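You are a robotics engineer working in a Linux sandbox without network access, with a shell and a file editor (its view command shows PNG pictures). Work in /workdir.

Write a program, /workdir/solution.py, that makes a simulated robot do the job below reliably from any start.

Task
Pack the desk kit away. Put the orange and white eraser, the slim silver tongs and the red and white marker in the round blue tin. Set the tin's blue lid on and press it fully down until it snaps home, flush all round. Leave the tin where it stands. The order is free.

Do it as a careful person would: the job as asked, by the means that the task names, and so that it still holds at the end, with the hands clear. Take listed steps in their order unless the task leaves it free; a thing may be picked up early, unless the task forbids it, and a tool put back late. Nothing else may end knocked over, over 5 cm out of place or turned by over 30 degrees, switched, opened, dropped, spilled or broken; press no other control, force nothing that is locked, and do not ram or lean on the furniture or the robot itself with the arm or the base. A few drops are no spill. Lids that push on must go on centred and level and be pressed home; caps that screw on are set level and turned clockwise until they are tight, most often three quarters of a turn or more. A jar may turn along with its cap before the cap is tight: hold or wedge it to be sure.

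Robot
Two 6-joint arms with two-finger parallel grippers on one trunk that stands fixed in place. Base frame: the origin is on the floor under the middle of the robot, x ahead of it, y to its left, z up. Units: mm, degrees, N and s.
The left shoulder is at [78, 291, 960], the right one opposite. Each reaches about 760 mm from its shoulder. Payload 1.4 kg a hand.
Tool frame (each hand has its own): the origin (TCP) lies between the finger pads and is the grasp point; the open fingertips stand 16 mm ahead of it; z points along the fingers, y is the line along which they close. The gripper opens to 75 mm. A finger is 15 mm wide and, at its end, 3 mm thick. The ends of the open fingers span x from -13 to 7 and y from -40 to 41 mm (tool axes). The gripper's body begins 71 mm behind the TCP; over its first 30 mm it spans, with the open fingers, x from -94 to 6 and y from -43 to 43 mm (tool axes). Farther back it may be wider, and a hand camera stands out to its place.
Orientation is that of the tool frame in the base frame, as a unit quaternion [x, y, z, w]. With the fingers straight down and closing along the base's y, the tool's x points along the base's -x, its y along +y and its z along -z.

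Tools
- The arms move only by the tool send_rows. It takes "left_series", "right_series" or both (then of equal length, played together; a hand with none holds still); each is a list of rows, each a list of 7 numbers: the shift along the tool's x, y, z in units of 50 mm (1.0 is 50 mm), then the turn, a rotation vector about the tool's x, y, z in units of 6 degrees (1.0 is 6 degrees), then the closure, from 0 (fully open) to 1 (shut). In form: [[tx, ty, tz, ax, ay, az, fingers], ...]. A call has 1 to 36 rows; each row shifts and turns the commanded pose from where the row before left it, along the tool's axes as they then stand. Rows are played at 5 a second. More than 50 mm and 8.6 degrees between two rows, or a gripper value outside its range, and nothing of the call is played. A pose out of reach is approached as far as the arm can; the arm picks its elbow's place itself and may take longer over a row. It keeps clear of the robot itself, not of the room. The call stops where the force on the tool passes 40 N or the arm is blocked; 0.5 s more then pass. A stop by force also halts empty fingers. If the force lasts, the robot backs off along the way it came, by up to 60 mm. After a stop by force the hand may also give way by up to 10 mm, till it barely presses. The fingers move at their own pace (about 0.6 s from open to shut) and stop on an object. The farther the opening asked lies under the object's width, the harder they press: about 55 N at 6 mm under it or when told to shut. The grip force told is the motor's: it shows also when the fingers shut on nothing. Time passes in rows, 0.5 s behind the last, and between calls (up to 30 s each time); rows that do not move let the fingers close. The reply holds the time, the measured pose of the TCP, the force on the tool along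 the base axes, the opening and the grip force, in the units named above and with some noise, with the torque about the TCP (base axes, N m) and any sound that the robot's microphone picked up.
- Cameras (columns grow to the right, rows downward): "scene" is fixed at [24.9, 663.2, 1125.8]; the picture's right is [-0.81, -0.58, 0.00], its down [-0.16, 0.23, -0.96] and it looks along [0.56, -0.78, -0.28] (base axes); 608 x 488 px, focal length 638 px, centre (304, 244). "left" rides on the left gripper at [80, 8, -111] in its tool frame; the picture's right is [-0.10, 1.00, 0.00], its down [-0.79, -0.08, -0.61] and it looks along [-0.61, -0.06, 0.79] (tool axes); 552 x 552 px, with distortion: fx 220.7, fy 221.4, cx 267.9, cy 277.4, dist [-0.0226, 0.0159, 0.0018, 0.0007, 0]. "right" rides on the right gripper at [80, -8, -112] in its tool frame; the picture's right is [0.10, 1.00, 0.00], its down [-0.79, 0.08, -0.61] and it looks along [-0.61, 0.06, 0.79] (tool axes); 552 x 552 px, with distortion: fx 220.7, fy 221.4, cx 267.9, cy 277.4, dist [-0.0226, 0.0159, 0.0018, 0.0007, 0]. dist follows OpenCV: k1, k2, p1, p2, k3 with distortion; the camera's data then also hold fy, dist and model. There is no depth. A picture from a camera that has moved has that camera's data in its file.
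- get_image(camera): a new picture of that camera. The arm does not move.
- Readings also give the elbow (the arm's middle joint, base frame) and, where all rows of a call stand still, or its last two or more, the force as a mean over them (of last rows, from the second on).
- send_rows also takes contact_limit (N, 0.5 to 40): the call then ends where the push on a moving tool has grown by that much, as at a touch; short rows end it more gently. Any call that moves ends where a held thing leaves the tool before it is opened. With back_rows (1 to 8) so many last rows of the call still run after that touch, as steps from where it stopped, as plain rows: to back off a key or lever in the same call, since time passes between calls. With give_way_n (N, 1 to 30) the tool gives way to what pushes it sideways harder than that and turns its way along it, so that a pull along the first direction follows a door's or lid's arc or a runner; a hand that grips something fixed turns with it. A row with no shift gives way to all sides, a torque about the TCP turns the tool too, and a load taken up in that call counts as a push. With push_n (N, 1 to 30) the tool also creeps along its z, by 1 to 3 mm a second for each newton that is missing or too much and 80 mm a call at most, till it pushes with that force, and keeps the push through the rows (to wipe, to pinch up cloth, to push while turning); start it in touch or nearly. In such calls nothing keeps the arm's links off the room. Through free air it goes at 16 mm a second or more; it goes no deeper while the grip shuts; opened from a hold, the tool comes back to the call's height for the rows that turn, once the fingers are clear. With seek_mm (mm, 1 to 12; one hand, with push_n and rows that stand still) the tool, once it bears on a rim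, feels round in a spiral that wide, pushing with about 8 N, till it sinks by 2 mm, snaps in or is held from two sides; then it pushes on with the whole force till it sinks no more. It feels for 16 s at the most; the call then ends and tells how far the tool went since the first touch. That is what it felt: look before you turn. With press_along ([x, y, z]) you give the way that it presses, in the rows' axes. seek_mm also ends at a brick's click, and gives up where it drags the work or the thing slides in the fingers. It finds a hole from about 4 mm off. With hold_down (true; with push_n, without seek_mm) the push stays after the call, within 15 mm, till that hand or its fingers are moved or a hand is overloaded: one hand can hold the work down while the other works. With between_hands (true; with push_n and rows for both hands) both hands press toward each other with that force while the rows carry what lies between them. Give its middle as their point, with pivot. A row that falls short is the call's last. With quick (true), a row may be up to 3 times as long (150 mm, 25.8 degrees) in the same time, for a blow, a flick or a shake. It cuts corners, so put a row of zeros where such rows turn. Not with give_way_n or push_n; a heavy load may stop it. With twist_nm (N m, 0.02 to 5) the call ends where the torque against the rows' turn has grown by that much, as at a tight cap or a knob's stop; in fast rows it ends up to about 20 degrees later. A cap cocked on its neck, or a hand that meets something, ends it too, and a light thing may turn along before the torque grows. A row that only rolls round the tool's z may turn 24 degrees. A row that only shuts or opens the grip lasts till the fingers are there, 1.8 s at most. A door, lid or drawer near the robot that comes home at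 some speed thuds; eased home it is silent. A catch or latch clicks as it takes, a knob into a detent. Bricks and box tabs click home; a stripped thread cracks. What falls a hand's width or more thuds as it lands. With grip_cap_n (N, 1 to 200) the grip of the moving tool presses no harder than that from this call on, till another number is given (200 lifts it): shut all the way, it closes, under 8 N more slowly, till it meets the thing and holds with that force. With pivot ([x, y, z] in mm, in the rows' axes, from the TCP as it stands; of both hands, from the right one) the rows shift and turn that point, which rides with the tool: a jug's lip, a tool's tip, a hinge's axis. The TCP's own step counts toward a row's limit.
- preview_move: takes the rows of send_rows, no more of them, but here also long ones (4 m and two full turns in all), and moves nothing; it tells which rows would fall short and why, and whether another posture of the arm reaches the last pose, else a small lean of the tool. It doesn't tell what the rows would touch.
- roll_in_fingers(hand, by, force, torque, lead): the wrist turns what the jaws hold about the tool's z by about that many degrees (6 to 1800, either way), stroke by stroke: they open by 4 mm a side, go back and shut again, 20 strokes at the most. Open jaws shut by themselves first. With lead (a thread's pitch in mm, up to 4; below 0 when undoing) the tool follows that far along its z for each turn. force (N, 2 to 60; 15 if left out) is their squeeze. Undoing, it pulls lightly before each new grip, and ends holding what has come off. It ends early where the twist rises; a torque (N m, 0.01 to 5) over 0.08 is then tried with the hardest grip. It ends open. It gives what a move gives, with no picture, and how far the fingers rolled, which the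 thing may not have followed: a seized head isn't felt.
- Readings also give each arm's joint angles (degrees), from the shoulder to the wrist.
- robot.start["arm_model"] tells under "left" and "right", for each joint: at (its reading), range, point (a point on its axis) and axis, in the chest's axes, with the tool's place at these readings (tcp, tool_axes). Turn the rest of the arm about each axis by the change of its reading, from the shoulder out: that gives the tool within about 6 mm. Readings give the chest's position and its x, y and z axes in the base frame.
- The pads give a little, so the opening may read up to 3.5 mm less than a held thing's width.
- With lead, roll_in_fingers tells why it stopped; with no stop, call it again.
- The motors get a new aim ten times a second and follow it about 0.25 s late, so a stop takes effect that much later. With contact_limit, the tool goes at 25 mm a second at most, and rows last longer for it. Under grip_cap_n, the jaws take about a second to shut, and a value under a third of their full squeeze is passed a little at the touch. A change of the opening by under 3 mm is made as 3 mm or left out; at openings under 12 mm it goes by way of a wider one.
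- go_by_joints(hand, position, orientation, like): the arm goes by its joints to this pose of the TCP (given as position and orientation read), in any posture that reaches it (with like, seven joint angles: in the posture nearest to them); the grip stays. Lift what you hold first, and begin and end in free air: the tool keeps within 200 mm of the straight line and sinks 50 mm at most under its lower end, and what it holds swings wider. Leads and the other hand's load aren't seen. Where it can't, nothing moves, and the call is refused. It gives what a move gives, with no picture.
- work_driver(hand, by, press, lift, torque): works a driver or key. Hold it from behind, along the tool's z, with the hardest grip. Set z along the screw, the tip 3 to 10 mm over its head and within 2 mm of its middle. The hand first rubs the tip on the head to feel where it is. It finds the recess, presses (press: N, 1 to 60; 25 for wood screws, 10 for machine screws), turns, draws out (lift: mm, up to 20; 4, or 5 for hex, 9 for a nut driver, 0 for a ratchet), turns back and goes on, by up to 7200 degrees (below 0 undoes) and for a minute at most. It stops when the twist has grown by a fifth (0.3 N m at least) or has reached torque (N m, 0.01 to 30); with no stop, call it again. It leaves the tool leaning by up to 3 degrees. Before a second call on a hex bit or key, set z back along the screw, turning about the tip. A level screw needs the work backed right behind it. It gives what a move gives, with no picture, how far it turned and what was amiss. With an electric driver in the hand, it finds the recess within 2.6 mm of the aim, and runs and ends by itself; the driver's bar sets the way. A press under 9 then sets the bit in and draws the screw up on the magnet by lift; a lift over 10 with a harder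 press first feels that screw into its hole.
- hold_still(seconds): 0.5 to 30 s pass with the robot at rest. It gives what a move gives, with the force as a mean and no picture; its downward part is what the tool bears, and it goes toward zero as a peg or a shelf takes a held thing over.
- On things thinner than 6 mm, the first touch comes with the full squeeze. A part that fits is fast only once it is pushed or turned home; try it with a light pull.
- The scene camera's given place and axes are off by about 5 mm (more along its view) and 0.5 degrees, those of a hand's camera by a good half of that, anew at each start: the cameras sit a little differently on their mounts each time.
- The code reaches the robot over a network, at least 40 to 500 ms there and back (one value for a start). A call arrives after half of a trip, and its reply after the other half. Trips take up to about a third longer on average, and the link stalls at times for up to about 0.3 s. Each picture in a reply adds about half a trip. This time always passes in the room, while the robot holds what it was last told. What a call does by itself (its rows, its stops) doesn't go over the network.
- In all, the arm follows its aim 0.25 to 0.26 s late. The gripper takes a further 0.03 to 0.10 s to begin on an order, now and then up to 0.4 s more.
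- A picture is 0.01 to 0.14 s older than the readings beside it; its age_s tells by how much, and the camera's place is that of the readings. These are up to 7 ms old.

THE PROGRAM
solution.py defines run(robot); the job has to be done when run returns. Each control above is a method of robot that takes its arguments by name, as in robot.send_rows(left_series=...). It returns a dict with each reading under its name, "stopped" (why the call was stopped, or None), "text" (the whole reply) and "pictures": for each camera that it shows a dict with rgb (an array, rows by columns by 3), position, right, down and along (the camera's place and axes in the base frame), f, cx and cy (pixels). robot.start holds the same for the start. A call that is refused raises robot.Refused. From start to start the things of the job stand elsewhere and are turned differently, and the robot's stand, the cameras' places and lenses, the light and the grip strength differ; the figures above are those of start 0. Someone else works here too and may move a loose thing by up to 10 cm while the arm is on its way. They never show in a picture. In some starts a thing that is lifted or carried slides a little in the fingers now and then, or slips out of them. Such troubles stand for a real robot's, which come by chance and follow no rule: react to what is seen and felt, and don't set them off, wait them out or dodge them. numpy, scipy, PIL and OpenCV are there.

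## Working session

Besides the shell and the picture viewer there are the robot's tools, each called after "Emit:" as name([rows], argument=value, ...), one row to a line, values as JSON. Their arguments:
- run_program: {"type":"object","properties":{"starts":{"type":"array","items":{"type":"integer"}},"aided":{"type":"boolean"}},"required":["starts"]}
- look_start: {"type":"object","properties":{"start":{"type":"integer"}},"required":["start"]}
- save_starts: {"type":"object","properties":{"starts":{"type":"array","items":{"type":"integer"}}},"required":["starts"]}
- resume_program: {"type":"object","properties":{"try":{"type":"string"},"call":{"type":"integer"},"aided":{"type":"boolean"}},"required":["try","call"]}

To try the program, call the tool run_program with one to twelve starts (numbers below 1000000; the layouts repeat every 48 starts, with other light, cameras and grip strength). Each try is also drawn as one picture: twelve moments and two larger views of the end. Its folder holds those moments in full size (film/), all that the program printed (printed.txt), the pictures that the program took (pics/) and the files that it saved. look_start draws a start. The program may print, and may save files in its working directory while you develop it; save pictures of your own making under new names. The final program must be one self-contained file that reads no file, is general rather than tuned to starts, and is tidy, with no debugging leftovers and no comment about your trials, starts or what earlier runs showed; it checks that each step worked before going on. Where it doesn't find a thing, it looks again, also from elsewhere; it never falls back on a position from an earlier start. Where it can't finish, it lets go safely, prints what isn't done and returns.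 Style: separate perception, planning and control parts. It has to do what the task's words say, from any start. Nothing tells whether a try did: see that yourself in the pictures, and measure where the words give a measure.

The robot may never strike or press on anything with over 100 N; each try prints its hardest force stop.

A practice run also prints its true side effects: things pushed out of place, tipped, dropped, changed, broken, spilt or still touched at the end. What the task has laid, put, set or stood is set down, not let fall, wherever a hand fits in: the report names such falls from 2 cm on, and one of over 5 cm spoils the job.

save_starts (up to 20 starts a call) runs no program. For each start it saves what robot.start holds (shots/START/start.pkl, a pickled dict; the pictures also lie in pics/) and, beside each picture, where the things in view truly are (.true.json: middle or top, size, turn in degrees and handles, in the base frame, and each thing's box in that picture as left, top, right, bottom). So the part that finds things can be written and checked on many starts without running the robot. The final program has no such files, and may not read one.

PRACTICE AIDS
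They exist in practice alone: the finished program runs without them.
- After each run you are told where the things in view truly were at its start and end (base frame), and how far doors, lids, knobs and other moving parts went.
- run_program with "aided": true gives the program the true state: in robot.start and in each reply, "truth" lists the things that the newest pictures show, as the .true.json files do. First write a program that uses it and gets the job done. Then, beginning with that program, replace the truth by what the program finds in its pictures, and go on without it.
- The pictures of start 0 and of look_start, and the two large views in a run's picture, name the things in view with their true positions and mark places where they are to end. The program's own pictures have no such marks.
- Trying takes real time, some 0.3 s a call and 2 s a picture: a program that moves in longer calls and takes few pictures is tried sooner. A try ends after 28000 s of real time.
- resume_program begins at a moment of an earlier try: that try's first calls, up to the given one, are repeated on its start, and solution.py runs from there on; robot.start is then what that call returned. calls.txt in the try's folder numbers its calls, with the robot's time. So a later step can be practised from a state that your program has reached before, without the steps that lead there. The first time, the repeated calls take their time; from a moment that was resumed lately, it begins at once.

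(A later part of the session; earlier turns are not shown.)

```bash
cd /workdir && sed -n 520,1000p final_v2.py
```

```text
def orangeness(levels):
    red, green, blue = np.moveaxis(levels, -1, 0)
    return ramp(np.minimum(red - green, 1.6 * (green - blue)), .06, .25)


def whiteness(levels):
    return ramp(np.ptp(levels, axis=-1), .4, .15) * ramp(levels.mean(-1), 3.7, 4.3)


def box_section(x, half_width, bottom, top):
    return [(x, -half_width, bottom), (x, half_width, bottom), (x, half_width, top), (x, -half_width, top)]


def round_section(x, radius, count=16):
    return np.roll(circle(x * UP, radius, count), 1, axis=1)


@dataclass(eq=False)
class Kind:
    """One of the things to be packed. It lies along its own x."""
    name: str
    size: tuple
    sections: np.ndarray                # its outline at each end and wherever its colour changes
    colours: tuple                      # a colour's test and the stretch along x that has to pass it
    most_roll: float                    # how far the line of the fingers may slope when they take it
    most_skew: float                    # how far the closing fingers can turn it without riding over it
    easy_offset: float                  # how far from its middle it may well be held

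    @property
    def rolls(self):
        return self.sections.shape[1] > 4

    @property
    def slim(self):
        return self.size[1] < 20

    @property
    def points(self):
        length, width, height = np.array(self.size) / 2
        section = grid([-width, 0., width], [-height, height])
        if self.rolls:
            section = height * heading(np.arange(0., 360., 45.))[:, :2]
        return np.array([(x, y, z) for x in np.linspace(-length, length, int(length / 5) + 1) for y, z in section])


ERASER = Kind('eraser', (62., 22., 12.), np.array([box_section(x, 11, -6, 6) for x in (-31, 9, 31)], float),
              ((orangeness, -28, 5), (whiteness, 13, 28)), 14., 25., 16.)
MARKER = Kind('marker', (135., 19., 18.), np.array([round_section(x, 9) for x in (-67.5, -62, 20, 67.5)]),
              ((redness, 24, 64), (whiteness, -56, 16)), 20., 25., 42.)
TONGS = Kind('tongs', (120., 11., 7.), np.array([box_section(-60, 4.5, -3.5, 7), box_section(60, 4, -3.5, -.5)]),
             (), 7., 11., 30.)
KINDS = ERASER, TONGS, MARKER           # the one that rolls goes on top
# The lid, about its own z from the middle of its lower edge.
LID_SECTIONS = np.array([circle(height * UP, radius, 48) for radius, height in ((LID_RADIUS, 0), (100.5, 14))])
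KNOB_HEIGHT = 28.
LID_DEPTH = 14.                         # of its lower edge under the rim, once it is home


@dataclass
class Thing:
    """Where such a thing lies."""
    kind: Kind
    centre: np.ndarray
    yaw: float

    @property
    def pose(self):
        return frame(turn(UP * self.yaw), self.centre)

    def matches(self, other):
        return norm(other.centre - self.centre) < 9 and abs((other.yaw - self.yaw + 90) % 180 - 90) < 7


def level_poses(centres, yaws):
    return frame(turn(np.asarray(yaws)[..., None] * UP), centres)


def behind_tin(camera, rim, points):
    """Which points the tin hides or holds."""
    start = (points - rim)[..., :2]
    rise = np.clip((rim[2] - points[..., 2:]) / np.maximum(camera.place[2] - points[..., 2:], 1), 0, 1)
    way = rise * (camera.place - points)[..., :2]
    nearest = start + way * np.clip(-dot(start, way) / (dot(way, way) + 1e-9), 0, 1)[..., None]
    return (norm(nearest) < TIN_RADIUS + 1) & (points[..., 2] < rim[2])


def table_colours(camera, rim, points):
    return np.where(behind_tin(camera, rim, points)[..., None], np.nan, camera.sample(camera.project(points)))


def likeness(camera, rim, kind, poses):
    """For each pose: how much (0 to 1) the picture shows such a thing there, and what share of it is in view."""
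    half = kind.size[0] / 2
    x = np.linspace(5 - half, half - 5, 9)
    first, last = kind.sections[[0, -1]]
    sections = first + (last - first) * ((x + half) / (2 * half))[:, None, None]
    eye = unit(carry(inverse(poses), camera.place[None])[:, 0])
    across = unit(np.cross([1., 0., 0.], eye))
    extents = np.einsum('skc,nc->nsk', sections, across)
    spine = np.c_[x, 0 * x, sections[..., 2].max(1) - kind.size[2] / 4]
    inner = [spine + side * kind.size[1] / 5 * across[:, None] * [1, 1, 0] for side in (1, -1)]
    outer = [spine * [1, 0, 0] + across[:, None] * offsets[..., None]
             for offsets in (extents.max(2) + 4, extents.min(2) - 4)]
    beyond = half + (5 + kind.size[2] / 2 * np.abs(eye[:, 0])) / norm(eye[:, 1:])
    probes = np.concatenate([*inner, *outer, beyond[:, None, None] * [[-1, 0, 0], [1, 0, 0]]], 1)
    levels = table_colours(camera, rim, carry(poses, probes))
    on, beside = (levels[:, first:first + 18].reshape(-1, 2, 9, 3) for first in (0, 18))
    if kind.colours:
        terms = [seen_mean(test(on[:, :, (x > low) & (x < high)])) for test, low, high in kind.colours]
        terms += [.25 + .75 * seen_mean(ramp(norm(on - beside), .1, .6))]
    else:
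        terms = [seen_mean(ramp((on - beside).mean(-1), .03, .25)),
                 seen_mean(ramp(on[..., 0] - on[..., 2], .4, .2)) ** 2]
    ends = np.nan_to_num(ramp(norm(on[:, :, [0, -1]].mean(1) - levels[:, 36:]), .08, .45), nan=.5)
    return np.prod(terms + [.45 + .55 * ends], (0, 2)), np.isfinite(on + beside).mean((1, 2, 3))


def likely_poses(camera, rim, kind, around, reach):
    """Poses worth trying: those with the thing's coloured or shiny part on a spot that stands out."""
    steps = span(reach, 2.5)
    spots = around + grid(steps, steps, [0.])
    levels = table_colours(camera, rim, spots)
    cue, middle = levels.mean(-1), 0.
    if kind.colours:
        test, low, high = kind.colours[0]
        cue, middle = test(levels), (low + high) / 2
    cue = np.nan_to_num(cue, nan=9.).reshape(len(steps), -1).astype(np.float32)
    size = int(kind.size[1] / 1.25) | 1
    cue = np.where(cue < 9, cv2.morphologyEx(cue, cv2.MORPH_TOPHAT, np.ones((size, size), np.uint8)), 0)
    cue = cv2.GaussianBlur(cue, (0, 0), kind.size[1] / 12)
    cue = (cue * (cue >= cv2.dilate(cue, np.ones((3, 1), np.uint8)))
           * (cue >= .9 * cv2.dilate(cue, np.ones((1, 3), np.uint8)))).ravel()
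    spots = spots[np.argsort(-cue)[:min(500, (cue > .05).sum())]]
    return level_poses(spots[:, None], np.arange(0., 360., 6.)).reshape(-1, 4, 4) @ frame(origin=[-middle, 0, 0])


def best_nearby(score, pose, reach, rounds=4):
    """The best-scoring pose within these shifts along, and turns about, this pose's axes, and its score."""
    def poses(choices):
        return pose @ frame(turn(choices[:, 3:]), choices[:, :3])

    choice, cost = best_choice(lambda choices: -score(poses(choices)), np.outer(reach, [-1, 1]), rounds, 150)
    return poses(choice[None])[0], -cost


def visible_edges(camera, sections, pose):
    """Points, in a convex body's axes, on those of its edges that face the camera, and the edges' directions."""
    eye = carry(inverse(pose), camera.place[None])[0]
    following = np.roll(sections, -1, 1)
    facing = dot(np.cross((following - sections)[:-1], np.diff(sections, axis=0)), eye - sections[:-1]) > 0
    axis, count = (sections[-1] - sections[0]).mean(0), sections.shape[1]
    first_end, last_end = axis @ (sections[0, 0] - eye) > 0, axis @ (eye - sections[-1, 0]) > 0
    faces = np.vstack([[first_end] * count, facing, [last_end] * count])
    rings = faces[:-1] | faces[1:]
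    lengthwise = (np.logical_or if count == 4 else np.logical_xor)(facing, np.roll(facing, 1, 1))
    starts = np.vstack([sections[rings], sections[:-1][lengthwise]])
    return edge_points(camera, pose, starts, np.vstack([following[rings], sections[1:][lengthwise]]))


def edge_points(camera, pose, starts, ends):
    """Points a few pixels apart on straight edges given in a body's axes, and the edges' directions."""
    pixels = norm(camera.project(carry(pose, ends)) - camera.project(carry(pose, starts)))
    counts = np.clip(np.ceil(pixels / 5), 1, 30).astype(int)
    parts = np.concatenate([(np.arange(count) + .5) / count for count in counts])
    ways = np.repeat(ends - starts, counts, 0)
    return np.repeat(starts, counts, 0) + parts[:, None] * ways, unit(ways)


def edge_contrast(camera, poses, points, ways, gap=1.3):
    """0 to 1 for each pose and edge point: how much the picture differs to the edge's two sides."""
    here = camera.project(carry(poses, points))
    across = gap * unit(camera.project(carry(poses, points + ways)) - here + 1e-9)[..., ::-1] * [1, -1]
    step = norm(camera.sample(here + across) - camera.sample(here - across))
    return step / (step + .35)


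def fit_edges(cameras, rim, sections, pose, reach):
    """The pose within `reach` of this one at which a body's edges stand out best, and how well (0 to 1)."""
    def shown_edges(camera):
        points, ways = visible_edges(camera, sections, pose)
        shown = ~behind_tin(camera, rim, carry(pose, points))
        return points[shown], ways[shown]

    def contrast(poses):
        return seen_mean(np.hstack([edge_contrast(camera, poses, *edge, gap) for camera, edge in zip(cameras, edges)]))

    for gap, share in ((2.5, 1.), (1.3, .3)):
        edges = [shown_edges(camera) for camera in cameras]
        pose, score = best_nearby(contrast, pose, share * np.array(reach), 2 * np.count_nonzero(reach) - 2)
    return pose, score


def rim_by_foot(cameras, rim):
    """Where the rim is by the edge of the tin's foot, which shows with the lid on too; None if that is not clear."""
    out = heading(np.arange(0., 360., 3.))
    sides = [out[dot(out, camera.place - rim) > TIN_RADIUS + 10] for camera in cameras]

    def contrast(poses):
        return seen_mean(np.hstack([edge_contrast(camera, poses, TIN_RADIUS * side, np.cross(UP, side), gap)
                                    for camera, side in zip(cameras, sides)]))

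    foot = frame(origin=rim - TIN_HEIGHT * UP)
    for gap, reach in ((2.5, 30), (1.3, 6)):
        foot, score = best_nearby(contrast, foot, (reach, reach, 0, 0, 0, 0), 3)
    return foot[:3, 3] + TIN_HEIGHT * UP if score > .5 else None


def search_thing(cameras, desk, kind, around, reach):
    """Where within `reach` such a thing lies on the table, and how sure (0 to 1) the pictures are of it."""
    around = np.r_[around[:2], desk.table + kind.size[2] / 2]
    candidates = []
    for camera in cameras:
        poses = likely_poses(camera, desk.rim, kind, around, reach)
        if len(poses):
            scores = in_batches(lambda some: np.prod(likeness(camera, desk.rim, kind, some), 0), poses, 1500)
            for _ in range(2):
                best = poses[scores.argmax()]
                if scores.max() > .15 and all(norm((best - other)[:3, 3]) > 12 for other in candidates):
                    candidates.append(best)
                scores[norm((poses - best)[:, :3, 3]) < 60] = 0
    if not candidates:
        return None, 0.
    sureness, camera, pose = max((weigh(cameras, desk.rim, kind, pose) for pose in candidates), key=lambda w: w[0])
    return fit_thing(camera, desk.rim, kind, pose)[0], sureness


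def fit_thing(camera, rim, kind, pose):
    """The thing lying near this pose whose edges stand out best, and how well (0 to 1)."""
    ways_round = [pose, pose @ frame(turn(180 * UP))][:1 if kind.colours else 2]
    pose, contrast = max((fit_edges([camera], rim, kind.sections, pose, (14, 8, 0, 0, 0, 9)) for pose in ways_round),
                         key=lambda fit: fit[1])
    return Thing(kind, pose[:3, 3], bearing(pose[:3, 0])), contrast


def recheck(camera, desk, thing):
    """The thing as a picture from close by shows it, or None unless it lies about where it did."""
    found, sureness = search_thing([camera], desk, thing.kind, thing.centre, 100)
    guesses = [thing, found] if sureness > .3 else [thing]
    fits = [fit_thing(camera, desk.rim, thing.kind, guess.pose) for guess in guesses]
    seen, contrast = max(fits, key=lambda fit: fit[1])
    seen.yaw = thing.yaw + (seen.yaw - thing.yaw + 90) % 180 - 90
    return seen if contrast + .3 * sureness > .55 and thing.matches(seen) else None


def weigh(cameras, rim, kind, candidate):
    """How well the pictures together bear out a thing near this pose, the best of them, and the pose in it."""
    scores, weights, poses = [], [], []
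    for camera in cameras:
        pose, _ = best_nearby(lambda p: np.prod(likeness(camera, rim, kind, p), 0), candidate,
                              (10 if kind.colours else 30, 7, 0, 0, 0, 7), 2)
        score, share = likeness(camera, rim, kind, pose[None])
        sight = camera.place - pose[:3, 3]
        scores.append(score[0])
        weights.append(share[0] ** 2 * ramp(sight[2] / dot(sight, sight), 1 / 2000, 1 / 500))
        poses.append(pose)
    votes = np.multiply(scores, weights)
    return votes.sum() / (sum(weights) + .3), cameras[votes.argmax()], poses[votes.argmax()]


def tin_contents(camera, rim):
    """The log colour levels of what shows through the tin's mouth, as a map with 1.5 mm between points."""
    steps = span(90, 1.5)
    spots = rim + grid(steps, steps, [-40.])
    pixels = camera.project(spots)
    through = np.maximum(norm((camera.on_level(pixels, rim[2]) - rim)), norm((spots - rim)[:, :2])) < 92
    return np.where(through[:, None], camera.sample(pixels), np.nan).reshape(len(steps), -1, 3).astype(np.float32)


def shows_in_tin(kind, before, now):
    """Whether a map of the tin has more of the thing's colour or, for bare steel, a gleam or shade that is new."""
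    def area(shown):
        return cv2.morphologyEx(shown.astype(np.uint8), cv2.MORPH_OPEN, np.ones((2, 2), np.uint8)).sum() * 1.5 ** 2

    if kind.colours:
        test = kind.colours[0][0]
        return area(test(now) > .6) > area(test(before) > .6) + 40
    grey, near = now.mean(2) - seen_mean((now - before).ravel()), np.ones((5, 5), np.uint8)
    brightest, darkest = (cv2.dilate(np.nan_to_num(sign * before.mean(2), nan=9.), near) * sign for sign in (1, -1))
    return area((grey > brightest + .2) | (grey < darkest - .2)) > 200


def lid_poses(desk, around, reach):
    """The ways the lid may lie near a place: home, across the rim, flat on the table, or leaning on the tin."""
    steps = span(reach, max(7., reach / 36))
    away = (around - desk.rim) * [1, 1, 0] + grid(steps, steps, [0.]) + 1e-6
    distance = norm(away)

    def poses(where, tilt, height):
        tilt, height = (np.broadcast_to(value, where.shape)[where, None] for value in (tilt, height))
        return frame(turn(np.degrees(tilt) * np.cross(UP, unit(away[where]))), desk.rim + away[where] + height * UP)

    across = np.arctan2(LID_DEPTH - 1, TIN_RADIUS - distance / 2)
    ways = [frame(origin=desk.rim - LID_DEPTH * UP)[None],
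            poses(distance < TIN_RADIUS + 10, across, -np.sin(across) * distance / 2),
            poses(distance > TIN_RADIUS + LID_RADIUS - 10, 0., -TIN_HEIGHT)]
    for tilt in np.radians(np.arange(8., 60., 7.)):
        foot = distance + LID_RADIUS * np.cos(tilt) - TIN_RADIUS
        gap = foot - min(TIN_HEIGHT / np.tan(tilt), 2 * LID_RADIUS * np.cos(tilt))
        ways.append(poses((gap > -45) & (gap < 12) & (distance > 70), tilt, LID_RADIUS * np.sin(tilt) - TIN_HEIGHT))
    return np.concatenate(ways)


def on_tin_wall(camera, rim, points):
    """Which points show in front of the tin's outer wall."""
    rays = points - camera.place
    rays = rays / np.minimum(rays[..., 2:], -1e-6)
    top, foot = ((camera.place + rays * (height - camera.place[2]) - rim)[..., :2]
                 for height in (rim[2], rim[2] - TIN_HEIGHT))
    way = foot - top
    nearest = top + way * np.clip(-dot(top, way) / (dot(way, way) + 1e-9), 0, 1)[..., None]
    return (norm(nearest) < TIN_RADIUS + 4) & (norm(top) > TIN_RADIUS - 4)


def search_lid(cameras, desk, poses):
    """The best of these poses for the middle of the lid's lower edge, and how sure the pictures are of it."""
    inner, outer = (np.vstack([circle(0., radius, 20) for radius in radii]) for radii in ((75., 92.), (114., 128.)))
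    votes, weights = 0., .3
    for camera in cameras:
        facing = carry(inverse(poses), camera.place[None]) @ outer.T > 0
        on = carry(poses, inner + LID_DEPTH * UP)
        off = carry(poses, outer) + np.where(facing, 0., 17.).transpose(0, 2, 1) * poses[:, None, :3, 2]
        levels, beside = table_colours(camera, desk.rim, on), table_colours(camera, desk.rim, off)
        blue, beside = (ramp(colours[..., 2] - colours[..., 0], .2, .5) for colours in (levels, beside))
        blue = np.maximum(blue, ramp(levels.min(-1), 5., 5.3) * (seen_mean(blue)[:, None] > .2))    # glare
        weights = weights + np.isfinite(blue + beside).mean(1)
        votes = votes + (np.nansum((1.5 * blue - .5) * ~on_tin_wall(camera, desk.rim, on), 1)
                         - np.nansum(beside * ~on_tin_wall(camera, desk.rim, off), 1)) / len(inner)
    return poses[(votes / weights).argmax()], (votes / weights).max()


def fit_lid(cameras, desk, lid):
    """The lid's pose near this one by its edges, however it leans."""
    return fit_edges(cameras, desk.rim, LID_SECTIONS, lid, (14, 14, 14, 9, 9, 0))[0]


def recheck_lid(camera, desk, lid):
    """The lid's pose as a picture from close by shows it, or None unless it lies about where it did."""
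    found, _ = search_lid([camera], desk, lid @ frame(origin=grid(span(100, 5.), span(100, 5.), [0.])))
    fits = [fit_edges([camera], desk.rim, LID_SECTIONS, guess, (16, 16, 0, 0, 0, 0)) for guess in (lid, found)]
    seen, contrast = max(fits, key=lambda fit: fit[1])
    return seen if contrast > .34 and norm((seen - lid)[:3, 3]) < 12 else None


# The hole punch that lives in the tin, in its own axes from the middle of the rim: its plate,
# and the outline of its head and lever, which rise along y.
PUNCH_PLATE = -37.5, 77.5, 52.5, -69.
PUNCH_ENDS = -35., 75.
PUNCH_OUTLINE = np.array([[-44, -44], [-33, -43], [0, -22], [20, -12], [47, -5]], float).T


def punch_yaw(cameras, rim):
    """Which way the punch's x points, by the edges of its lever."""
    sides = np.array([np.c_[np.full(5, x), PUNCH_OUTLINE.T] for x in PUNCH_ENDS])
    starts = np.vstack([*sides[:, :-1], sides[0, [0, 1, -1]]])
    ends = np.vstack([*sides[:, 1:], sides[1, [0, 1, -1]]])
    poses = level_poses(rim, np.arange(0., 360., 1.5))
    scores = sum(seen_mean(edge_contrast(camera, poses, *edge_points(camera, poses[0], starts, ends), 2.))
                 for camera in cameras)
    return bearing(poses[scores.argmax(), :3, 0])


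# ======================================================================================
# Planning
# ======================================================================================

FULL_OPENING = 75.
EMPTY = .5                              # fingers that read less than this hold nothing
# Sections of a finger, in tool axes: z, the x of its back edge, and its thickness.
FINGER = np.array([[18, -6, 3.5], [8, -13, 5], [0, -20, 7], [-10, -30, 9.5], [-20, -41, 12.5],
                   [-30, -53, 17.5], [-40, -68, 22.5], [-50, -92, 27], [-68, -97, 28]], float)


def stroke(corners):
    """Points along a broken line, so close together that the tin's wall cannot pass between them unnoticed."""
    corners = np.asarray(corners, float)
    run = np.r_[0., np.cumsum(norm(np.diff(corners, axis=0)))]
    stops = np.linspace(0, run[-1], int(run[-1] / 7.9) + 2)
    return np.stack([np.interp(stops, run, values) for values in corners.T], -1)


@lru_cache(maxsize=None)
def hand_points(opening):
    """Points on the fingers, the gripper's body and the camera, in tool axes."""
    z, back, thick = FINGER.T
    front, flat = np.full_like(z, 6.), np.zeros_like(z)
    edges = [(front, flat), (front, thick), (back, .6 * thick), ((front + back) / 2, .85 * thick)]
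    finger = np.vstack([stroke(np.c_[x, y, z]) for x, y in edges]) + [0, opening / 2, 0]
    body = [stroke([(6, 0, -71), (6, 43, -71), (-94, 43, -71), (-94, 0, -71)]),
            stroke([(6, 0, -101), (6, 43, -101)]), stroke([(-10, 8, -116), (76, 8, -116)]),
            [91, 8, -125] + grid([-16, 0, 16], [13], [-16, 0, 16])]
    half = np.vstack([finger, *body])
    return np.vstack([half, half * [1, -1, 1]])


def lowest(poses, points):
    return carry(poses, points)[..., 2].min(-1)


def within_reach(arm, poses, bend=16.):
    """The same poses, drawn toward the shoulder as far as the elbow needs and leant outward as the wrist needs."""
    poses = np.array(poses)
    for _ in range(80):
        q = arm.readings_for(poses)
        stretched, folded = q[..., 2:3] < arm.STRAIGHT + bend, q[..., 3:4] > arm.limits[3, 1] - 4
        if not (stretched | folded).any():
            break
        out = heading(arm.azimuth(poses[..., :3, 3]))
        poses = frame(turn(folded * np.cross(out, UP)) @ poses[..., :3, :3], poses[..., :3, 3] - 3 * stretched * out)
    return poses


def raised(arm, pose, points, height):
    """The pose lifted until these points of the hand and its load are above `height`."""
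    return within_reach(arm, shifted(pose, UP * np.maximum(height - lowest(pose, points), 0)[..., None]))


def overhead_path(arm, start, goal, points, height):
    """Joint readings that lead straight up, over everything lower than `height`, and down to the goal."""
    first, last = raised(arm, start, points, height), raised(arm, goal, points, height)
    q0, q1 = arm.readings_for(first), arm.readings_for(last)
    swing = arm.true_tool(np.linspace(q0, q1, int(np.abs(q1 - q0).max()) + 2)[1:])
    return arm.readings_for(np.concatenate([within_reach(arm, line(start, first)), raised(arm, swing, points, height),
                                            within_reach(arm, line(last, goal))[:-1], goal[None]]))


def joint_step(arm, q, pose, goal):
    """A small joint move from the pose toward the goal. It spares the shoulder, which sticks and jumps."""
    def change(a, b):
        return np.r_[(b - a)[:3, 3] * [1, 1, .7], .7 * difference(a, b)[1]]

    effects = np.array([change(arm.tool(q), arm.tool(q + .1 * e)) / .1 for e in np.eye(6)]).T
    return np.linalg.lstsq(np.vstack([effects, np.diag([2., 7., 2., .7, .6, .3])]),
                           np.r_[change(pose, goal), np.zeros(6)], rcond=None)[0]


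def viewpoint(arm, target, distance, tilt, swing=0., spin=0.):
    """A pose that shows `target` in the free part of the hand's picture, as near to the wish as is in reach."""
    axes = hand_axes(arm.azimuth(target) + swing, tilt, spin - swing)
    sight = axes @ [-.15, 0., .99]
    pose = within_reach(arm, frame(axes, target - distance * sight - axes @ CAMERA_IN_TOOL), 22.)
    for _ in range(3):
        wanted = unit(target - carry(pose, CAMERA_IN_TOOL[None])[0])
        sight = pose[:3, :3] @ [-.15, 0., .99]
        correction = turn(.6 * np.degrees(np.cross(sight, wanted)))
        pose = within_reach(arm, frame(correction @ pose[:3, :3], pose[:3, 3]), 22.)
    return pose


def rest_pose(arm):
    return frame(hand_axes(0., 10.), arm.base + [210., 40. * arm.sign, 40.])


EASY, INFEASIBLE = 1.5, 40.             # costs of a plan
TIN_FLOOR = -81.
LEVER_BERTH = 11.                       # around the free end of the punch's lever, which gives at a touch
PAD_END = 18.
KNOB_OPENING, PRESS_OPENING = 50., 28.
KNOB_IN_TOOL = np.array([-2., 0., 7.])
STAND_CORNER = np.array([165., 430., 865.])     # of the plate that the arms stand on


def box_gap(pose, size, points):
    """How far the points are from a box that is taken to reach down to the ground."""
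    local = (points - pose[:3, 3]) @ pose[:3, :3]
    local[..., :2] = np.abs(local[..., :2])
    return np.max(local - np.array(size) / 2, axis=-1)


@dataclass
class Desk:
    """What is known of the things on the table."""
    rim: np.ndarray
    punch_yaw: float = 0.
    lid: np.ndarray = None              # the pose of its lower edge, while it lies where it was last seen
    things: dict = None

    @property
    def table(self):
        return self.rim[2] - TIN_HEIGHT

    @property
```

```bash
cd /workdir && sed -n 1000,1530p final_v2.py
```

```text
    @property
    def safe_height(self):
        lid_top = 0. if self.lid is None else carry(self.lid, LID_SECTIONS[-1])[:, 2].max()
        return max(self.rim[2], lid_top) + 45

    @property
    def lid_is_on(self):
        """Whether the lid sits centred on the tin, down over the rim all round."""
        edge = carry(self.lid, LID_SECTIONS[0]) - self.rim
        return norm(edge.mean(0)[:2]) < 8 and np.abs(edge[:, 2] + LID_DEPTH).max() < 7

    @property
    def punch(self):
        return frame(turn(UP * self.punch_yaw), self.rim)

    def others(self, kind):
        return [thing for thing in self.things.values() if thing.kind is not kind]

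    def tin_gap(self, points):
        """How far each point is from the tin, taken as solid."""
        out, above = norm((points - self.rim)[..., :2]) - TIN_RADIUS, points[..., 2] - self.rim[2]
        return np.hypot(np.maximum(out, 0), np.maximum(above, 0)) + np.minimum(np.maximum(out, above), 0)

    def wall_gap(self, points):
        """How far each point is from the tin's wall."""
        out, above = norm((points - self.rim)[..., :2]) - (TIN_RADIUS - 1), points[..., 2] - self.rim[2]
        return np.hypot(out, np.maximum(above, 0)) - 1

    def clutter_gap(self, points, but):
        """How far each point is from the punch, the lid and the things that are not of one kind."""
        x, y, z = np.moveaxis((points - self.rim) @ self.punch[:3, :3], -1, 0)
        near, far, half, top = PUNCH_PLATE
        plate = np.maximum.reduce([near - x, x - far, np.abs(y) - half, z - top])
        lever = np.maximum.reduce([PUNCH_ENDS[0] - x, x - PUNCH_ENDS[1], PUNCH_OUTLINE[0, 0] - y,
                                   y - PUNCH_OUTLINE[0, -1], .87 * (z - np.interp(y, *PUNCH_OUTLINE))])
        gaps = [plate, lever - LEVER_BERTH * ramp(y, 0, 40)]
        gaps += [box_gap(other.pose, other.kind.size, points) for other in self.others(but)]
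        if self.lid is not None:
            local = (points - self.lid[:3, 3]) @ self.lid[:3, :3]
            out, high = norm(local[..., :2]), local[..., 2]
            gaps += [np.maximum(out - LID_RADIUS, high - 18), np.maximum(out - 12, high - 35)]
        return np.minimum.reduce(gaps)

    def gap(self, points, but):
        return np.minimum(self.tin_gap(points), self.clutter_gap(points, but))

    def bed(self, points):
        """The height of what lies in the tin under these points."""
        x, y, _ = np.moveaxis((points - self.rim) @ self.punch[:3, :3], -1, 0)
        near, far, half, top = PUNCH_PLATE
        height = np.where((x > near) & (x < far) & (np.abs(y) < half), top, TIN_FLOOR)
        body = (x > PUNCH_ENDS[0]) & (x < PUNCH_ENDS[1]) & (y > PUNCH_OUTLINE[0, 0]) & (y < PUNCH_OUTLINE[0, -1])
        return self.rim[2] + np.where(body, np.interp(y, *PUNCH_OUTLINE), height)


def best_choice(cost, bounds, rounds=7, count=1500):
    """Minimises a cost that takes many rows of choices at once; returns the best row and its cost."""
    random = np.random.default_rng(0)
    low, high = np.array(bounds, float).T
    choices = random.uniform(low, high, (4 * count, len(low)))
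    costs = in_batches(cost, choices, 500)
    for spread in np.geomspace(.2, .02, rounds):
        order = np.argsort(costs)[:count // 25]
        children = np.repeat(choices[order], 25, 0)
        children += spread * (high - low) * random.normal(size=children.shape) * (random.random(children.shape) < .5)
        children = np.clip(children, low, high)
        choices, costs = np.vstack([choices[order], children]), np.r_[costs[order], in_batches(cost, children, 500)]
    return choices[costs.argmin()], costs.min()


def cost_of(plan):
    """A plan's cost, which is its last part."""
    return plan[-1]


def shortfall(value, wanted, least):
    """A cost that is nil above `wanted`, 1 at `least`, and forbidding below that."""
    return np.clip((wanted - value) / (wanted - least), 0, 1) ** 2 + (value < least) * (50 + least - value)


def stand_gap(arm, poses):
    """How far the open hand keeps from the plate and from the foot of its own arm."""
    near = poses[:, 0, 3] < STAND_CORNER[0] + 190
    points = carry(poses[near], hand_points(FULL_OPENING))
    gaps = np.full(len(poses), 99.)
    gaps[near] = np.minimum((np.abs(points) - STAND_CORNER).max(2), norm((points - arm.base)[..., :2]) - 65).min(1)
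    return gaps


def strain(arm, poses):
    """What it costs to go down to these poses from above: a stretched arm is unsteady, joints have ends."""
    q, above = arm.readings_for(poses), arm.readings_for(shifted(poses, 35 * UP))
    bend = np.minimum(q[:, 2], above[:, 2] + 4) - arm.STRAIGHT
    beyond = norm(arm.true_tool(q)[:, :3, 3] - poses[:, :3, 3])
    room = np.minimum(np.minimum(q, above) - arm.limits[:, 0], arm.limits[:, 1] - np.maximum(q, above)).min(1)
    return (1.5 * shortfall(bend, 45, 16) + .3 * beyond + shortfall(room, 20, 6)
            + 2 * shortfall(stand_gap(arm, arm.tool(q)) - arm.berth, 25, 4))


def hand_cloud(poses, openings):
    """The hand's points at many poses, each with its own opening."""
    shut, wide = hand_points(0.), hand_points(FULL_OPENING)
    share = (np.broadcast_to(openings, len(poses)) / FULL_OPENING)[:, None, None]
    return carry(poses, shut + share * (wide - shut))


def hover_pose(arm, desk, goal, opening):
    """The lowest pose over a goal from which to look at it, with the fingers so far open and clear of the tin."""
    poses = within_reach(arm, shifted(goal, np.arange(45., 130., 8.)[:, None] * UP))
    return poses[np.argmax(desk.tin_gap(carry(poses, hand_points(opening))).min(1) > 8)]


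def grip_poses(size, lean, along, roll):
    """Tool poses in a lying thing's axes: the fingers across it at `along`, their tips on the table."""
    axes = turn(roll[:, None] * [1, 0, 0]) @ hand_axes(0., lean)
    tips = grid([-6., 6.], [-size[1] / 2 - 3, size[1] / 2 + 3], [PAD_END])
    height = -size[2] / 2 - (tips @ axes[:, 2].T).min(0)
    pinch = (height / -axes[:, 2, 2]).clip(max=PAD_END)[:, None] * axes[:, :, 2]
    return frame(axes, np.c_[along - pinch[:, 0], -pinch[:, 1], height])


@dataclass
class Grasp:
    """A way to take a thing, which stays the same when the thing turns out to lie a little differently."""
    crosswise: bool                     # by its ends, not by its sides
    lean: np.ndarray
    along: np.ndarray
    roll: np.ndarray
    skew: np.ndarray                    # the closing fingers turn the thing by this much
    side: np.ndarray                    # from which of its ends the hand comes
    margin: np.ndarray

    def size(self, thing):
        length, width, height = thing.kind.size
        return (width, length, height) if self.crosswise else (length, width, height)

    def opening(self, thing):
        skew = np.radians(np.abs(self.skew))
        return np.minimum(self.size(thing)[1] / np.cos(skew) + 26 * np.tan(skew) + 2 * self.margin, FULL_OPENING)

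    def grip_range(self, thing):
        """The openings at which the fingers may stop on the thing, also if it lies on its side."""
        _, width, height = self.size(thing)
        return max((width if self.crosswise else height) - 7, EMPTY), width + 4

    def _facing(self):
        return 90. * self.crosswise + 180. * (self.side > 0)

    def holding(self, thing):
        """The thing's pose in the tool's axes once the fingers have closed."""
        grip = grip_poses(self.size(thing), self.lean, self.along, self.roll)
        return inverse(frame(turn(self._facing()[:, None] * UP)) @ grip)

    def pose(self, thing):
        grip = grip_poses(self.size(thing), self.lean, 0 * self.along, self.roll)
        facing = self._facing()
        stance = frame(turn((facing + self.skew)[:, None] * UP), self.along[:, None] * heading(facing))
        return thing.pose @ stance @ grip

    def cost(self, arm, desk, thing):
        poses, kind = self.pose(thing), thing.kind
        cost = (strain(arm, poses) + (self.skew / kind.most_skew) ** 2 + (self.roll / kind.most_roll) ** 2
                + .5 * (self.along / kind.easy_offset) ** 2 + .3 * (self.lean / 50) ** 2 + .4 * self.crosswise
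                + shortfall(self.margin, 12, 3))
        worth = cost < INFEASIBLE
        cloud = hand_cloud(poses[worth], self.opening(thing)[worth])
        body = hand_points(0.)[:, 2] < -40
        turned = carry((poses @ self.holding(thing))[worth], kind.points)
        cost[~worth] += 60
        cost[worth] += (2 * shortfall(desk.gap(cloud, kind).min(1), 14, 3)
                        + 4 * ramp(desk.tin_gap(turned).min(1), 2, -8)
                        + shortfall(cloud[:, body, 2].min(1) - desk.table, 25, 9))
        return cost


def grasp_bounds(kind):
    """Whether crosswise, and the bounds of the other choices, for each way in which the thing fits the fingers."""
    ways = [(False, kind.size[0] / 2 - 11, kind.most_roll, kind.most_skew)]
    if kind.size[0] < FULL_OPENING - 8:
        ways.append((True, 3., 5., 5.))
    return [(crosswise, [(-25, 55), (-offset, offset), (-roll, roll), (-skew, skew), (-1, 1), (4, 14)])
            for crosswise, offset, roll, skew in ways]


def grasp_cost(arms, desk, thing):
    """Roughly what the best grasp of a thing costs."""
    return min(best_choice(lambda choices: Grasp(crosswise, *choices.T).cost(arm, desk, thing), bounds, 5, 200)[1]
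               for arm in arms for crosswise, bounds in grasp_bounds(thing.kind))


def held_axes(holding, yaw, pitch, roll):
    """Tool axes that give a held thing this yaw, pitch and roll; yaw 0 has it point away from the hand."""
    outward = np.where(holding[..., 2, 0] - holding[..., 0, 0] < 0, 180., 0.)
    axes = turn(yaw[:, None] * UP) @ turn(pitch[:, None] * [0, 1, 0]) @ turn(roll[:, None] * [1, 0, 0])
    return axes @ turn(outward[..., None] * UP) @ np.swapaxes(holding[..., :3, :3], -1, -2)


TIN_BOUNDS = [(-62, 45), (-78, 78), (-180, 180), (-55, 40), (-45, 45), (0, 15)]


def supports(desk, kind, lying):
    """The height at which a thing let go at these poses would be borne on both sides of its middle."""
    side, across, along = grid([-1., 1.], [-6., 0., 6.], np.linspace(8, kind.size[0] / 2, 5)).T
    level = level_poses(lying[:, :3, 3], bearing(lying[:, :3, 0]))
    under = desk.bed(carry(level, np.c_[side * along, across, 0 * along]))
    return under.reshape(-1, 2, 3, 5).max(3).min((1, 2))


def tin_places(arm, desk, kind, holding, width, choices):
    """Tool poses that lay a held thing in the tin, with their costs.

    A slim thing can be set on the punch's head. Any other is taken down beside it as deep as the hand fits.
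    """
    x, y, yaw, pitch, roll, air = choices.T
    axes = held_axes(holding, yaw + desk.punch_yaw, pitch, roll)
    lying = frame(axes @ holding[..., :3, :3], carry(desk.punch, np.c_[x, y, 0 * x]))
    body = carry(lying, kind.points)
    lying[:, 2, 3] += (desk.bed(body) - body[..., 2]).max(1) + air
    poses, body = lying @ inverse(holding), carry(lying, kind.points)
    underside = lying[:, 2, 3] - kind.size[2] / 2
    above_floor = underside - desk.rim[2] - TIN_FLOOR
    cost = (strain(arm, poses) + 3 * ramp(above_floor, 45, 57) + air / 10 + .5 * (roll / 30) ** 2
            + 2 * shortfall(desk.rim[2] - desk.bed(body).max(1), 40, 24)
            + 2 * shortfall(96 - norm((body - desk.rim)[..., :2]).max(1), 12, 3))
    if kind.slim:
        uphill = kind.size[0] / 2 * np.sin(np.radians(yaw))
        cost += 3 * shortfall(supports(desk, kind, lying) - underside, -3, -44) + (uphill / 28) ** 2 + (pitch / 18) ** 2
    else:
        cost += (above_floor / 16) ** 2
    worth = cost < INFEASIBLE
    cloud = hand_cloud(poses[worth], width + 8.)
    cost[~worth] += 60
    cost[worth] += (3 * shortfall(desk.wall_gap(cloud).min(1), 12, 3)
                    + shortfall(desk.clutter_gap(cloud, kind).min(1), 3, -2))
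    return poses, cost


def plan_packing(arm, desk, thing):
    """The best grasp of a thing that also lets this arm lay it in the tin, and its cost."""
    plans = []
    for crosswise, bounds in grasp_bounds(thing.kind):
        def cost(choices):
            grasp = Grasp(crosswise, *choices[:, :6].T)
            return grasp.cost(arm, desk, thing) + tin_places(
                arm, desk, thing.kind, grasp.holding(thing), grasp.size(thing)[1], choices[:, 6:])[1]

        choice, value = best_choice(cost, bounds + TIN_BOUNDS, 24, 1000)
        plans.append((Grasp(crosswise, *choice[:6, None]), value))
    return min(plans, key=cost_of)


def plan_release(arm, desk, kind, holding, width):
    """The best tool pose for laying what the hand holds in the tin, its cost, and the air left under the thing."""
    choice, cost = best_choice(lambda c: tin_places(arm, desk, kind, holding, width, c)[1], TIN_BOUNDS, 14)
    return tin_places(arm, desk, kind, holding, width, choice[None])[0][0], cost, choice[-1]


def plan_drawing(arm, desk, thing):
    """How a shut finger can bear on a round thing and draw it nearer or off the tin: pose, stroke and cost.

    The thing may roll under the finger at half its pace, so the finger has to reach well over it.
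    """
    kind, inward = thing.kind, (arm.base - thing.centre) * [1, 1, 0]
    body = carry(thing.pose, kind.points)
    need = (unit(inward) * ramp(norm(inward), 540, 640)
            + unit((thing.centre - desk.rim) * [1, 1, 0]) * ramp(desk.tin_gap(body).min(), 35, 10))

    def poses(choices):
        along, overhang, tilt, veer, swing, side = choices.T
        axes = hand_axes(bearing(-need) + veer + swing, tilt, np.copysign(85., side))
        thickness = np.interp(overhang, PAD_END - FINGER[:, 0], FINGER[:, 2])
        touch = np.c_[0 * tilt, -np.sign(axes[:, 2, 1]) * thickness, PAD_END - overhang]
        top = carry(thing.pose, np.c_[along, 0 * along, 0 * along + kind.size[2] / 2])
        return frame(axes, top - (axes @ touch[..., None])[..., 0])

    def strokes(choices):
        return (2 * choices[:, 1:2] - 5) * heading(bearing(need) + choices[:, 3])

    def cost(choices):
        _, overhang, tilt, veer, swing, _ = choices.T
        cloud, stroke = hand_cloud(poses(choices), 0.), strokes(choices)[:, None]
        room = desk.gap(body + stroke, kind).min(1)
        return (.5 * strain(arm, poses(choices)) + (veer / 35) ** 2 + (swing / 35) ** 2 + ((28 - overhang) / 14) ** 2
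                + ((tilt - 52) / 25) ** 2 + 3 * ramp(room, 20, -10) + 3 * ramp(norm(need), .6, 0)
                + shortfall(desk.gap(np.hstack([cloud, cloud + stroke]), kind).min(1), 10, 2))

    end = kind.size[0] / 2 - 14
    choice, value = best_choice(cost, [(-end, end), (7, 28), (46, 66), (-40, 40), (-50, 50), (-1, 1)], 5, 300)
    return poses(choice[None])[0], strokes(choice[None])[0], value


def pushes(thing):
    """Ways to push a flat thing aside: where the fingertip starts, its stroke, and the thing as it will then lie."""
    length, width, _ = thing.kind.size
    for end, side, travel in grid([-1., 0., 1.], [-1., 1.], [.2 * length, .4 * length]):
        start = carry(thing.pose, np.array([[end * (length / 2 - 12), -side * (width / 2 + 13), 0]]))[0]
        way = side * thing.pose[:3, 1]
        turned = end * side * np.degrees(np.arctan(travel / (.75 * length)))
        shift = travel * (.45 if end else .9)
        yield start, (travel + 9) * way, Thing(thing.kind, thing.centre + shift * way, thing.yaw + turned)


def plan_pushing(arm, desk, thing, start, stroke):
    """The best pose for a shut fingertip on the table from which to make this stroke, and its cost."""
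    def poses(choices):
        axes = hand_axes(arm.azimuth(start) + choices[:, 1], choices[:, 0])
        return frame(axes, np.r_[start[:2], desk.table] - axes @ [6., 0., PAD_END])

    def cost(choices):
        first = poses(choices)
        cloud = hand_cloud(first, 0.)
        swept = np.hstack([cloud + share * stroke for share in (0, .5, 1)])
        return (.5 * np.maximum(strain(arm, first), strain(arm, shifted(first, stroke))) + norm(choices / [70, 80]) ** 2
                + shortfall(desk.gap(swept, thing.kind).min(1), 12, 3)
                + shortfall(box_gap(thing.pose, thing.kind.size, cloud).min(1), 8, 2))

    choice, value = best_choice(cost, [(5, 62), (-70, 70)], 3, 50)
    return poses(choice[None])[0], value


def plan_shifting(arms, desk, thing):
    """How a fingertip best makes a thing easier to take: arm, pose, stroke, and the cost of that and the grasp."""
    if thing.kind.rolls:
        plans = [(arm, *plan_drawing(arm, desk, thing), EASY) for arm in arms]
    else:
        plans = []
        for start, stroke, then in pushes(thing):
            arm, pose, cost = min(((arm, *plan_pushing(arm, desk, thing, start, stroke)) for arm in arms), key=cost_of)
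            if cost < INFEASIBLE and desk.gap(carry(then.pose, then.kind.points), then.kind).min() > 0:
                plans.append((arm, pose, stroke, cost, .8 + grasp_cost(arms, desk, then)))
    return min(((*plan, cost + rest) for *plan, cost, rest in plans if cost < INFEASIBLE), key=cost_of,
               default=(None, None, None, np.inf))


def knob_grip(lid, azimuth, tilt):
    """The tool pose that has the lid's knob between the ends of the fingers."""
    axes = lid[:3, :3] @ hand_axes(azimuth, tilt)
    return frame(axes, carry(lid, KNOB_HEIGHT * UP[None])[0] - axes @ KNOB_IN_TOOL)


def least_tilt(arm, rim, bend):
    """How far the hand has to lean to reach the knob of the closed tin with the elbow still bent by so much."""
    tilts = np.arange(0., 90.)
    axes = hand_axes(arm.azimuth(rim), tilts)
    reached = arm.reaches(frame(axes, rim + (KNOB_HEIGHT - LID_DEPTH) * UP - axes @ KNOB_IN_TOOL), bend)
    return tilts[reached.argmax()] if reached.any() else np.inf


def plan_lid(arm, desk, lid):
    """The best grip on the knob of the lid at this pose that also lets this arm set it on the tin, and its cost."""
    easy, least = (min(least_tilt(arm, desk.rim, bend), 99) for bend in (45, 26))

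    def cost(choices):
        tilt, swing = choices.T
        taking = knob_grip(lid, arm.azimuth(lid[:3, 3]) + swing, tilt)
        cloud = hand_cloud(taking, KNOB_OPENING)
        gaps = replace(desk, lid=None).gap(cloud, None).min(1)
        return (.5 * strain(arm, taking) + ((tilt - 20) / 45) ** 2 + (swing / 40) ** 2
                + (np.maximum(easy - tilt, 0) / 15) ** 2 + shortfall(tilt - least, 0, -22)
                + shortfall(gaps, 15, 4) + shortfall(cloud[..., 2].min(1) - desk.table, 14, 6))

    (tilt, swing), value = best_choice(cost, [(5, 76), (-50, 50)], 4, 100)
    return knob_grip(lid, arm.azimuth(lid[:3, 3]) + swing, tilt), value


def lid_way(arm, rim, holding):
    """Tool poses that bring the held lid over the tin, hook its near edge over the rim, and lower the rest.

    Drawing the near edge against the wall centres the lid. Where the tin is far off, the hand
    leans further than when it took the lid, and the knob has to swivel in the fingers as it goes down.
    """
    out = heading(arm.azimuth(rim))
    side = np.cross(out, UP)
    facing = turn(UP * (bearing(out) - bearing(inverse(holding)[:3, 1]) + 90))
    spare = np.clip(least_tilt(arm, rim, 26) - np.degrees(np.arccos(-holding[2, 2])), 0, 22)
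    steep = max(spare, 4.)

    def pose(outward, edge_height, lean):
        height = edge_height + LID_RADIUS * np.sin(np.radians(lean))
        lid = frame(turn(lean * side) @ facing, rim + outward * out + height * UP)
        knob = carry(lid, KNOB_HEIGHT * UP[None])[0]
        return frame(turn(max(spare - lean, 0) * side), knob) @ frame(origin=-knob) @ lid @ inverse(holding)

    return ([pose(-7, 24, steep), pose(-7, 7, steep)],
            [pose(-7, -11, steep), pose(-3, -12, steep), pose(4, -12, steep)],
            [pose(4, -12, steep / 2), pose(3, -12, 0), pose(2, -16, 0)])


# ======================================================================================
# Control
# ======================================================================================

NOTHING = np.zeros((0, 3))
GENTLE = 2.5                            # mm a row, on the way to a touch


class Trouble(Exception):
    """A step did not work."""


class Slipped(Trouble):
    """What a hand held has left it at this place."""

    def __init__(self, place):
        super().__init__('it slipped out of the fingers')
        self.place = place


class Hand:
    """Moves one arm to true poses, making up for its joints' friction, and works its gripper and camera."""

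    FRICTION = np.array([.15, .75, .4, .22, .25, .17])     # how far each joint trails its aim
    STICKING = np.array([1., 4., 2., 1.5, 2., 1.])       # how fast that turns round with the joint

    def __init__(self, robot, side):
        self.robot, self.side = robot, side
        self.arm = Arm(robot.start, side)
        self._read(robot.start)
        self.mount = inverse(self.arm.tool(self.q)) @ Camera(robot.start['pictures'][side]).pose
        self.aim = self.q.copy()        # the commanded joint angles
        self.lead = np.zeros(6)         # the part of aim - q that friction takes
        self.droop = np.zeros(6)        # the part that stays whichever way a joint turns
        self.closure = 0.
        self.load = NOTHING             # points of what it holds, in tool axes
        self.weight = 0.
        self.taken_at = None
        self.heard_snap = False

    def _read(self, reply):
        axes = Rotation.from_quat(reply[self.side + '_orientation']).as_matrix()
        self.q = self.arm.joints(frame(axes, reply[self.side + '_position']))
        self.opening = reply[self.side + '_opening']
        self.stopped = reply.get('stopped')

    @property
    def play(self):
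        return self.lead / self.FRICTION

    @property
    def pose(self):
        return self.arm.true_tool(self.q, self.play)

    @property
    def points(self):
        return np.vstack([hand_points(self.opening), self.load])

    @property
    def rests(self):
        return norm(self.miss(rest_pose(self.arm))) < 50

    def _aim_for(self, q):
        return q + self.droop - self.weight * self.arm.yielding(q)

    def _lead_for(self, move):
        self.lead = np.clip(self.lead + self.STICKING * move, -self.FRICTION, self.FRICTION)
        return self.lead

    def _send(self, rows, **options):
        """Plays rows of shift and turn; tells whether they all ran."""
        series = [[*map(float, np.r_[shift / 50, rotation / 6]), self.closure] for shift, rotation in rows]
        try:
            reply = self.robot.send_rows(**{self.side + '_series': series}, **options)
        except self.robot.Refused as refusal:
            self.aim = self._aim_for(self.q)
            raise Trouble(f'a move was refused ({refusal})') from None
        self._read(reply)
        text = reply['text']
        if 'snap' in text or 'pop' in text:
            self.heard_snap = text.rfind('snap') > text.rfind('pop')
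        self.arm.berth += 3. * ("the robot's body" in text)
        cut_short = bool(self.stopped) or 'out of reach' in text
        if cut_short:
            self.aim = self._aim_for(self.q)
        if len(self.load) and (self.opening < EMPTY or 'left the tool' in str(self.stopped)):
            self.load, self.weight = NOTHING, 0.
            raise Slipped(self.pose[:3, 3])
        return not cut_short

    def _play(self, aims, step):
        aims = np.clip(aims, *(self.arm.limits + [1, -1]).T)
        poses = self.arm.tool(np.vstack([self.aim, aims]))
        rows, last = [], poses[0]
        for pose, following in zip(poses[1:], [*poses[2:], None]):
            if following is not None:
                shift, rotation = difference(last, following)
                if norm(shift) < step and norm(rotation) < min(8., step / 3):
                    continue
            shift, rotation = difference(last, pose)
            parts = int(max(norm(shift) / (1.6 * step), norm(rotation) / 8.4)) + 1
            rows += [(turn(-rotation * i / parts) @ shift / parts, rotation / parts) for i in range(parts)]
            last = pose
        self.aim = aims[-1]
        return all(self._send(rows[first:first + 36]) for first in range(0, len(rows), 36))

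    def _follow(self, path, step):
        """Leads the joints through these readings, `step` mm a row; tells whether it went all the way."""
        aims = [self._aim_for(q) + self._lead_for(q - before) for before, q in zip([self.q, *path], path)]
        return self._play(np.array(aims), step)

    def _check_aim(self):
        """At rest in free air the joints stand near their aim; if they seem not to, the aim was mistaken."""
        expected = self._aim_for(self.q) + self.lead
        if np.any(np.abs(self.aim - expected) > self.FRICTION + 1.5):
            self.aim = expected

    def stay(self, count=1, **options):
        self._send([(np.zeros(3), np.zeros(3))] * count, **options)

    def miss(self, goal):
        return goal[:3, 3] - self.pose[:3, 3]

    def straight(self, goal, step):
        self._follow(self.arm.readings_for(line(self.pose, goal, min(step, 8.)), self.play), step)

    def rise(self, by):
        self.straight(within_reach(self.arm, shifted(self.pose, by * UP)), 14.)

    def travel(self, goal, height):
        """Goes to a pose over everything that is lower than `height`, and comes to rest."""
        for _ in range(2):
            self._check_aim()
            if self._follow(overhead_path(self.arm, self.pose, goal, self.points, height), 30.):
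                break
            if self.stopped:
                raise Trouble(f'the {self.side} arm was stopped on its way ({self.stopped})')
        self.stay()
        self._check_aim()

    def settle(self, goal):
        """Goes to a pose in free air and corrects what friction and load leave of the way."""
        self.straight(goal, 10.)
```

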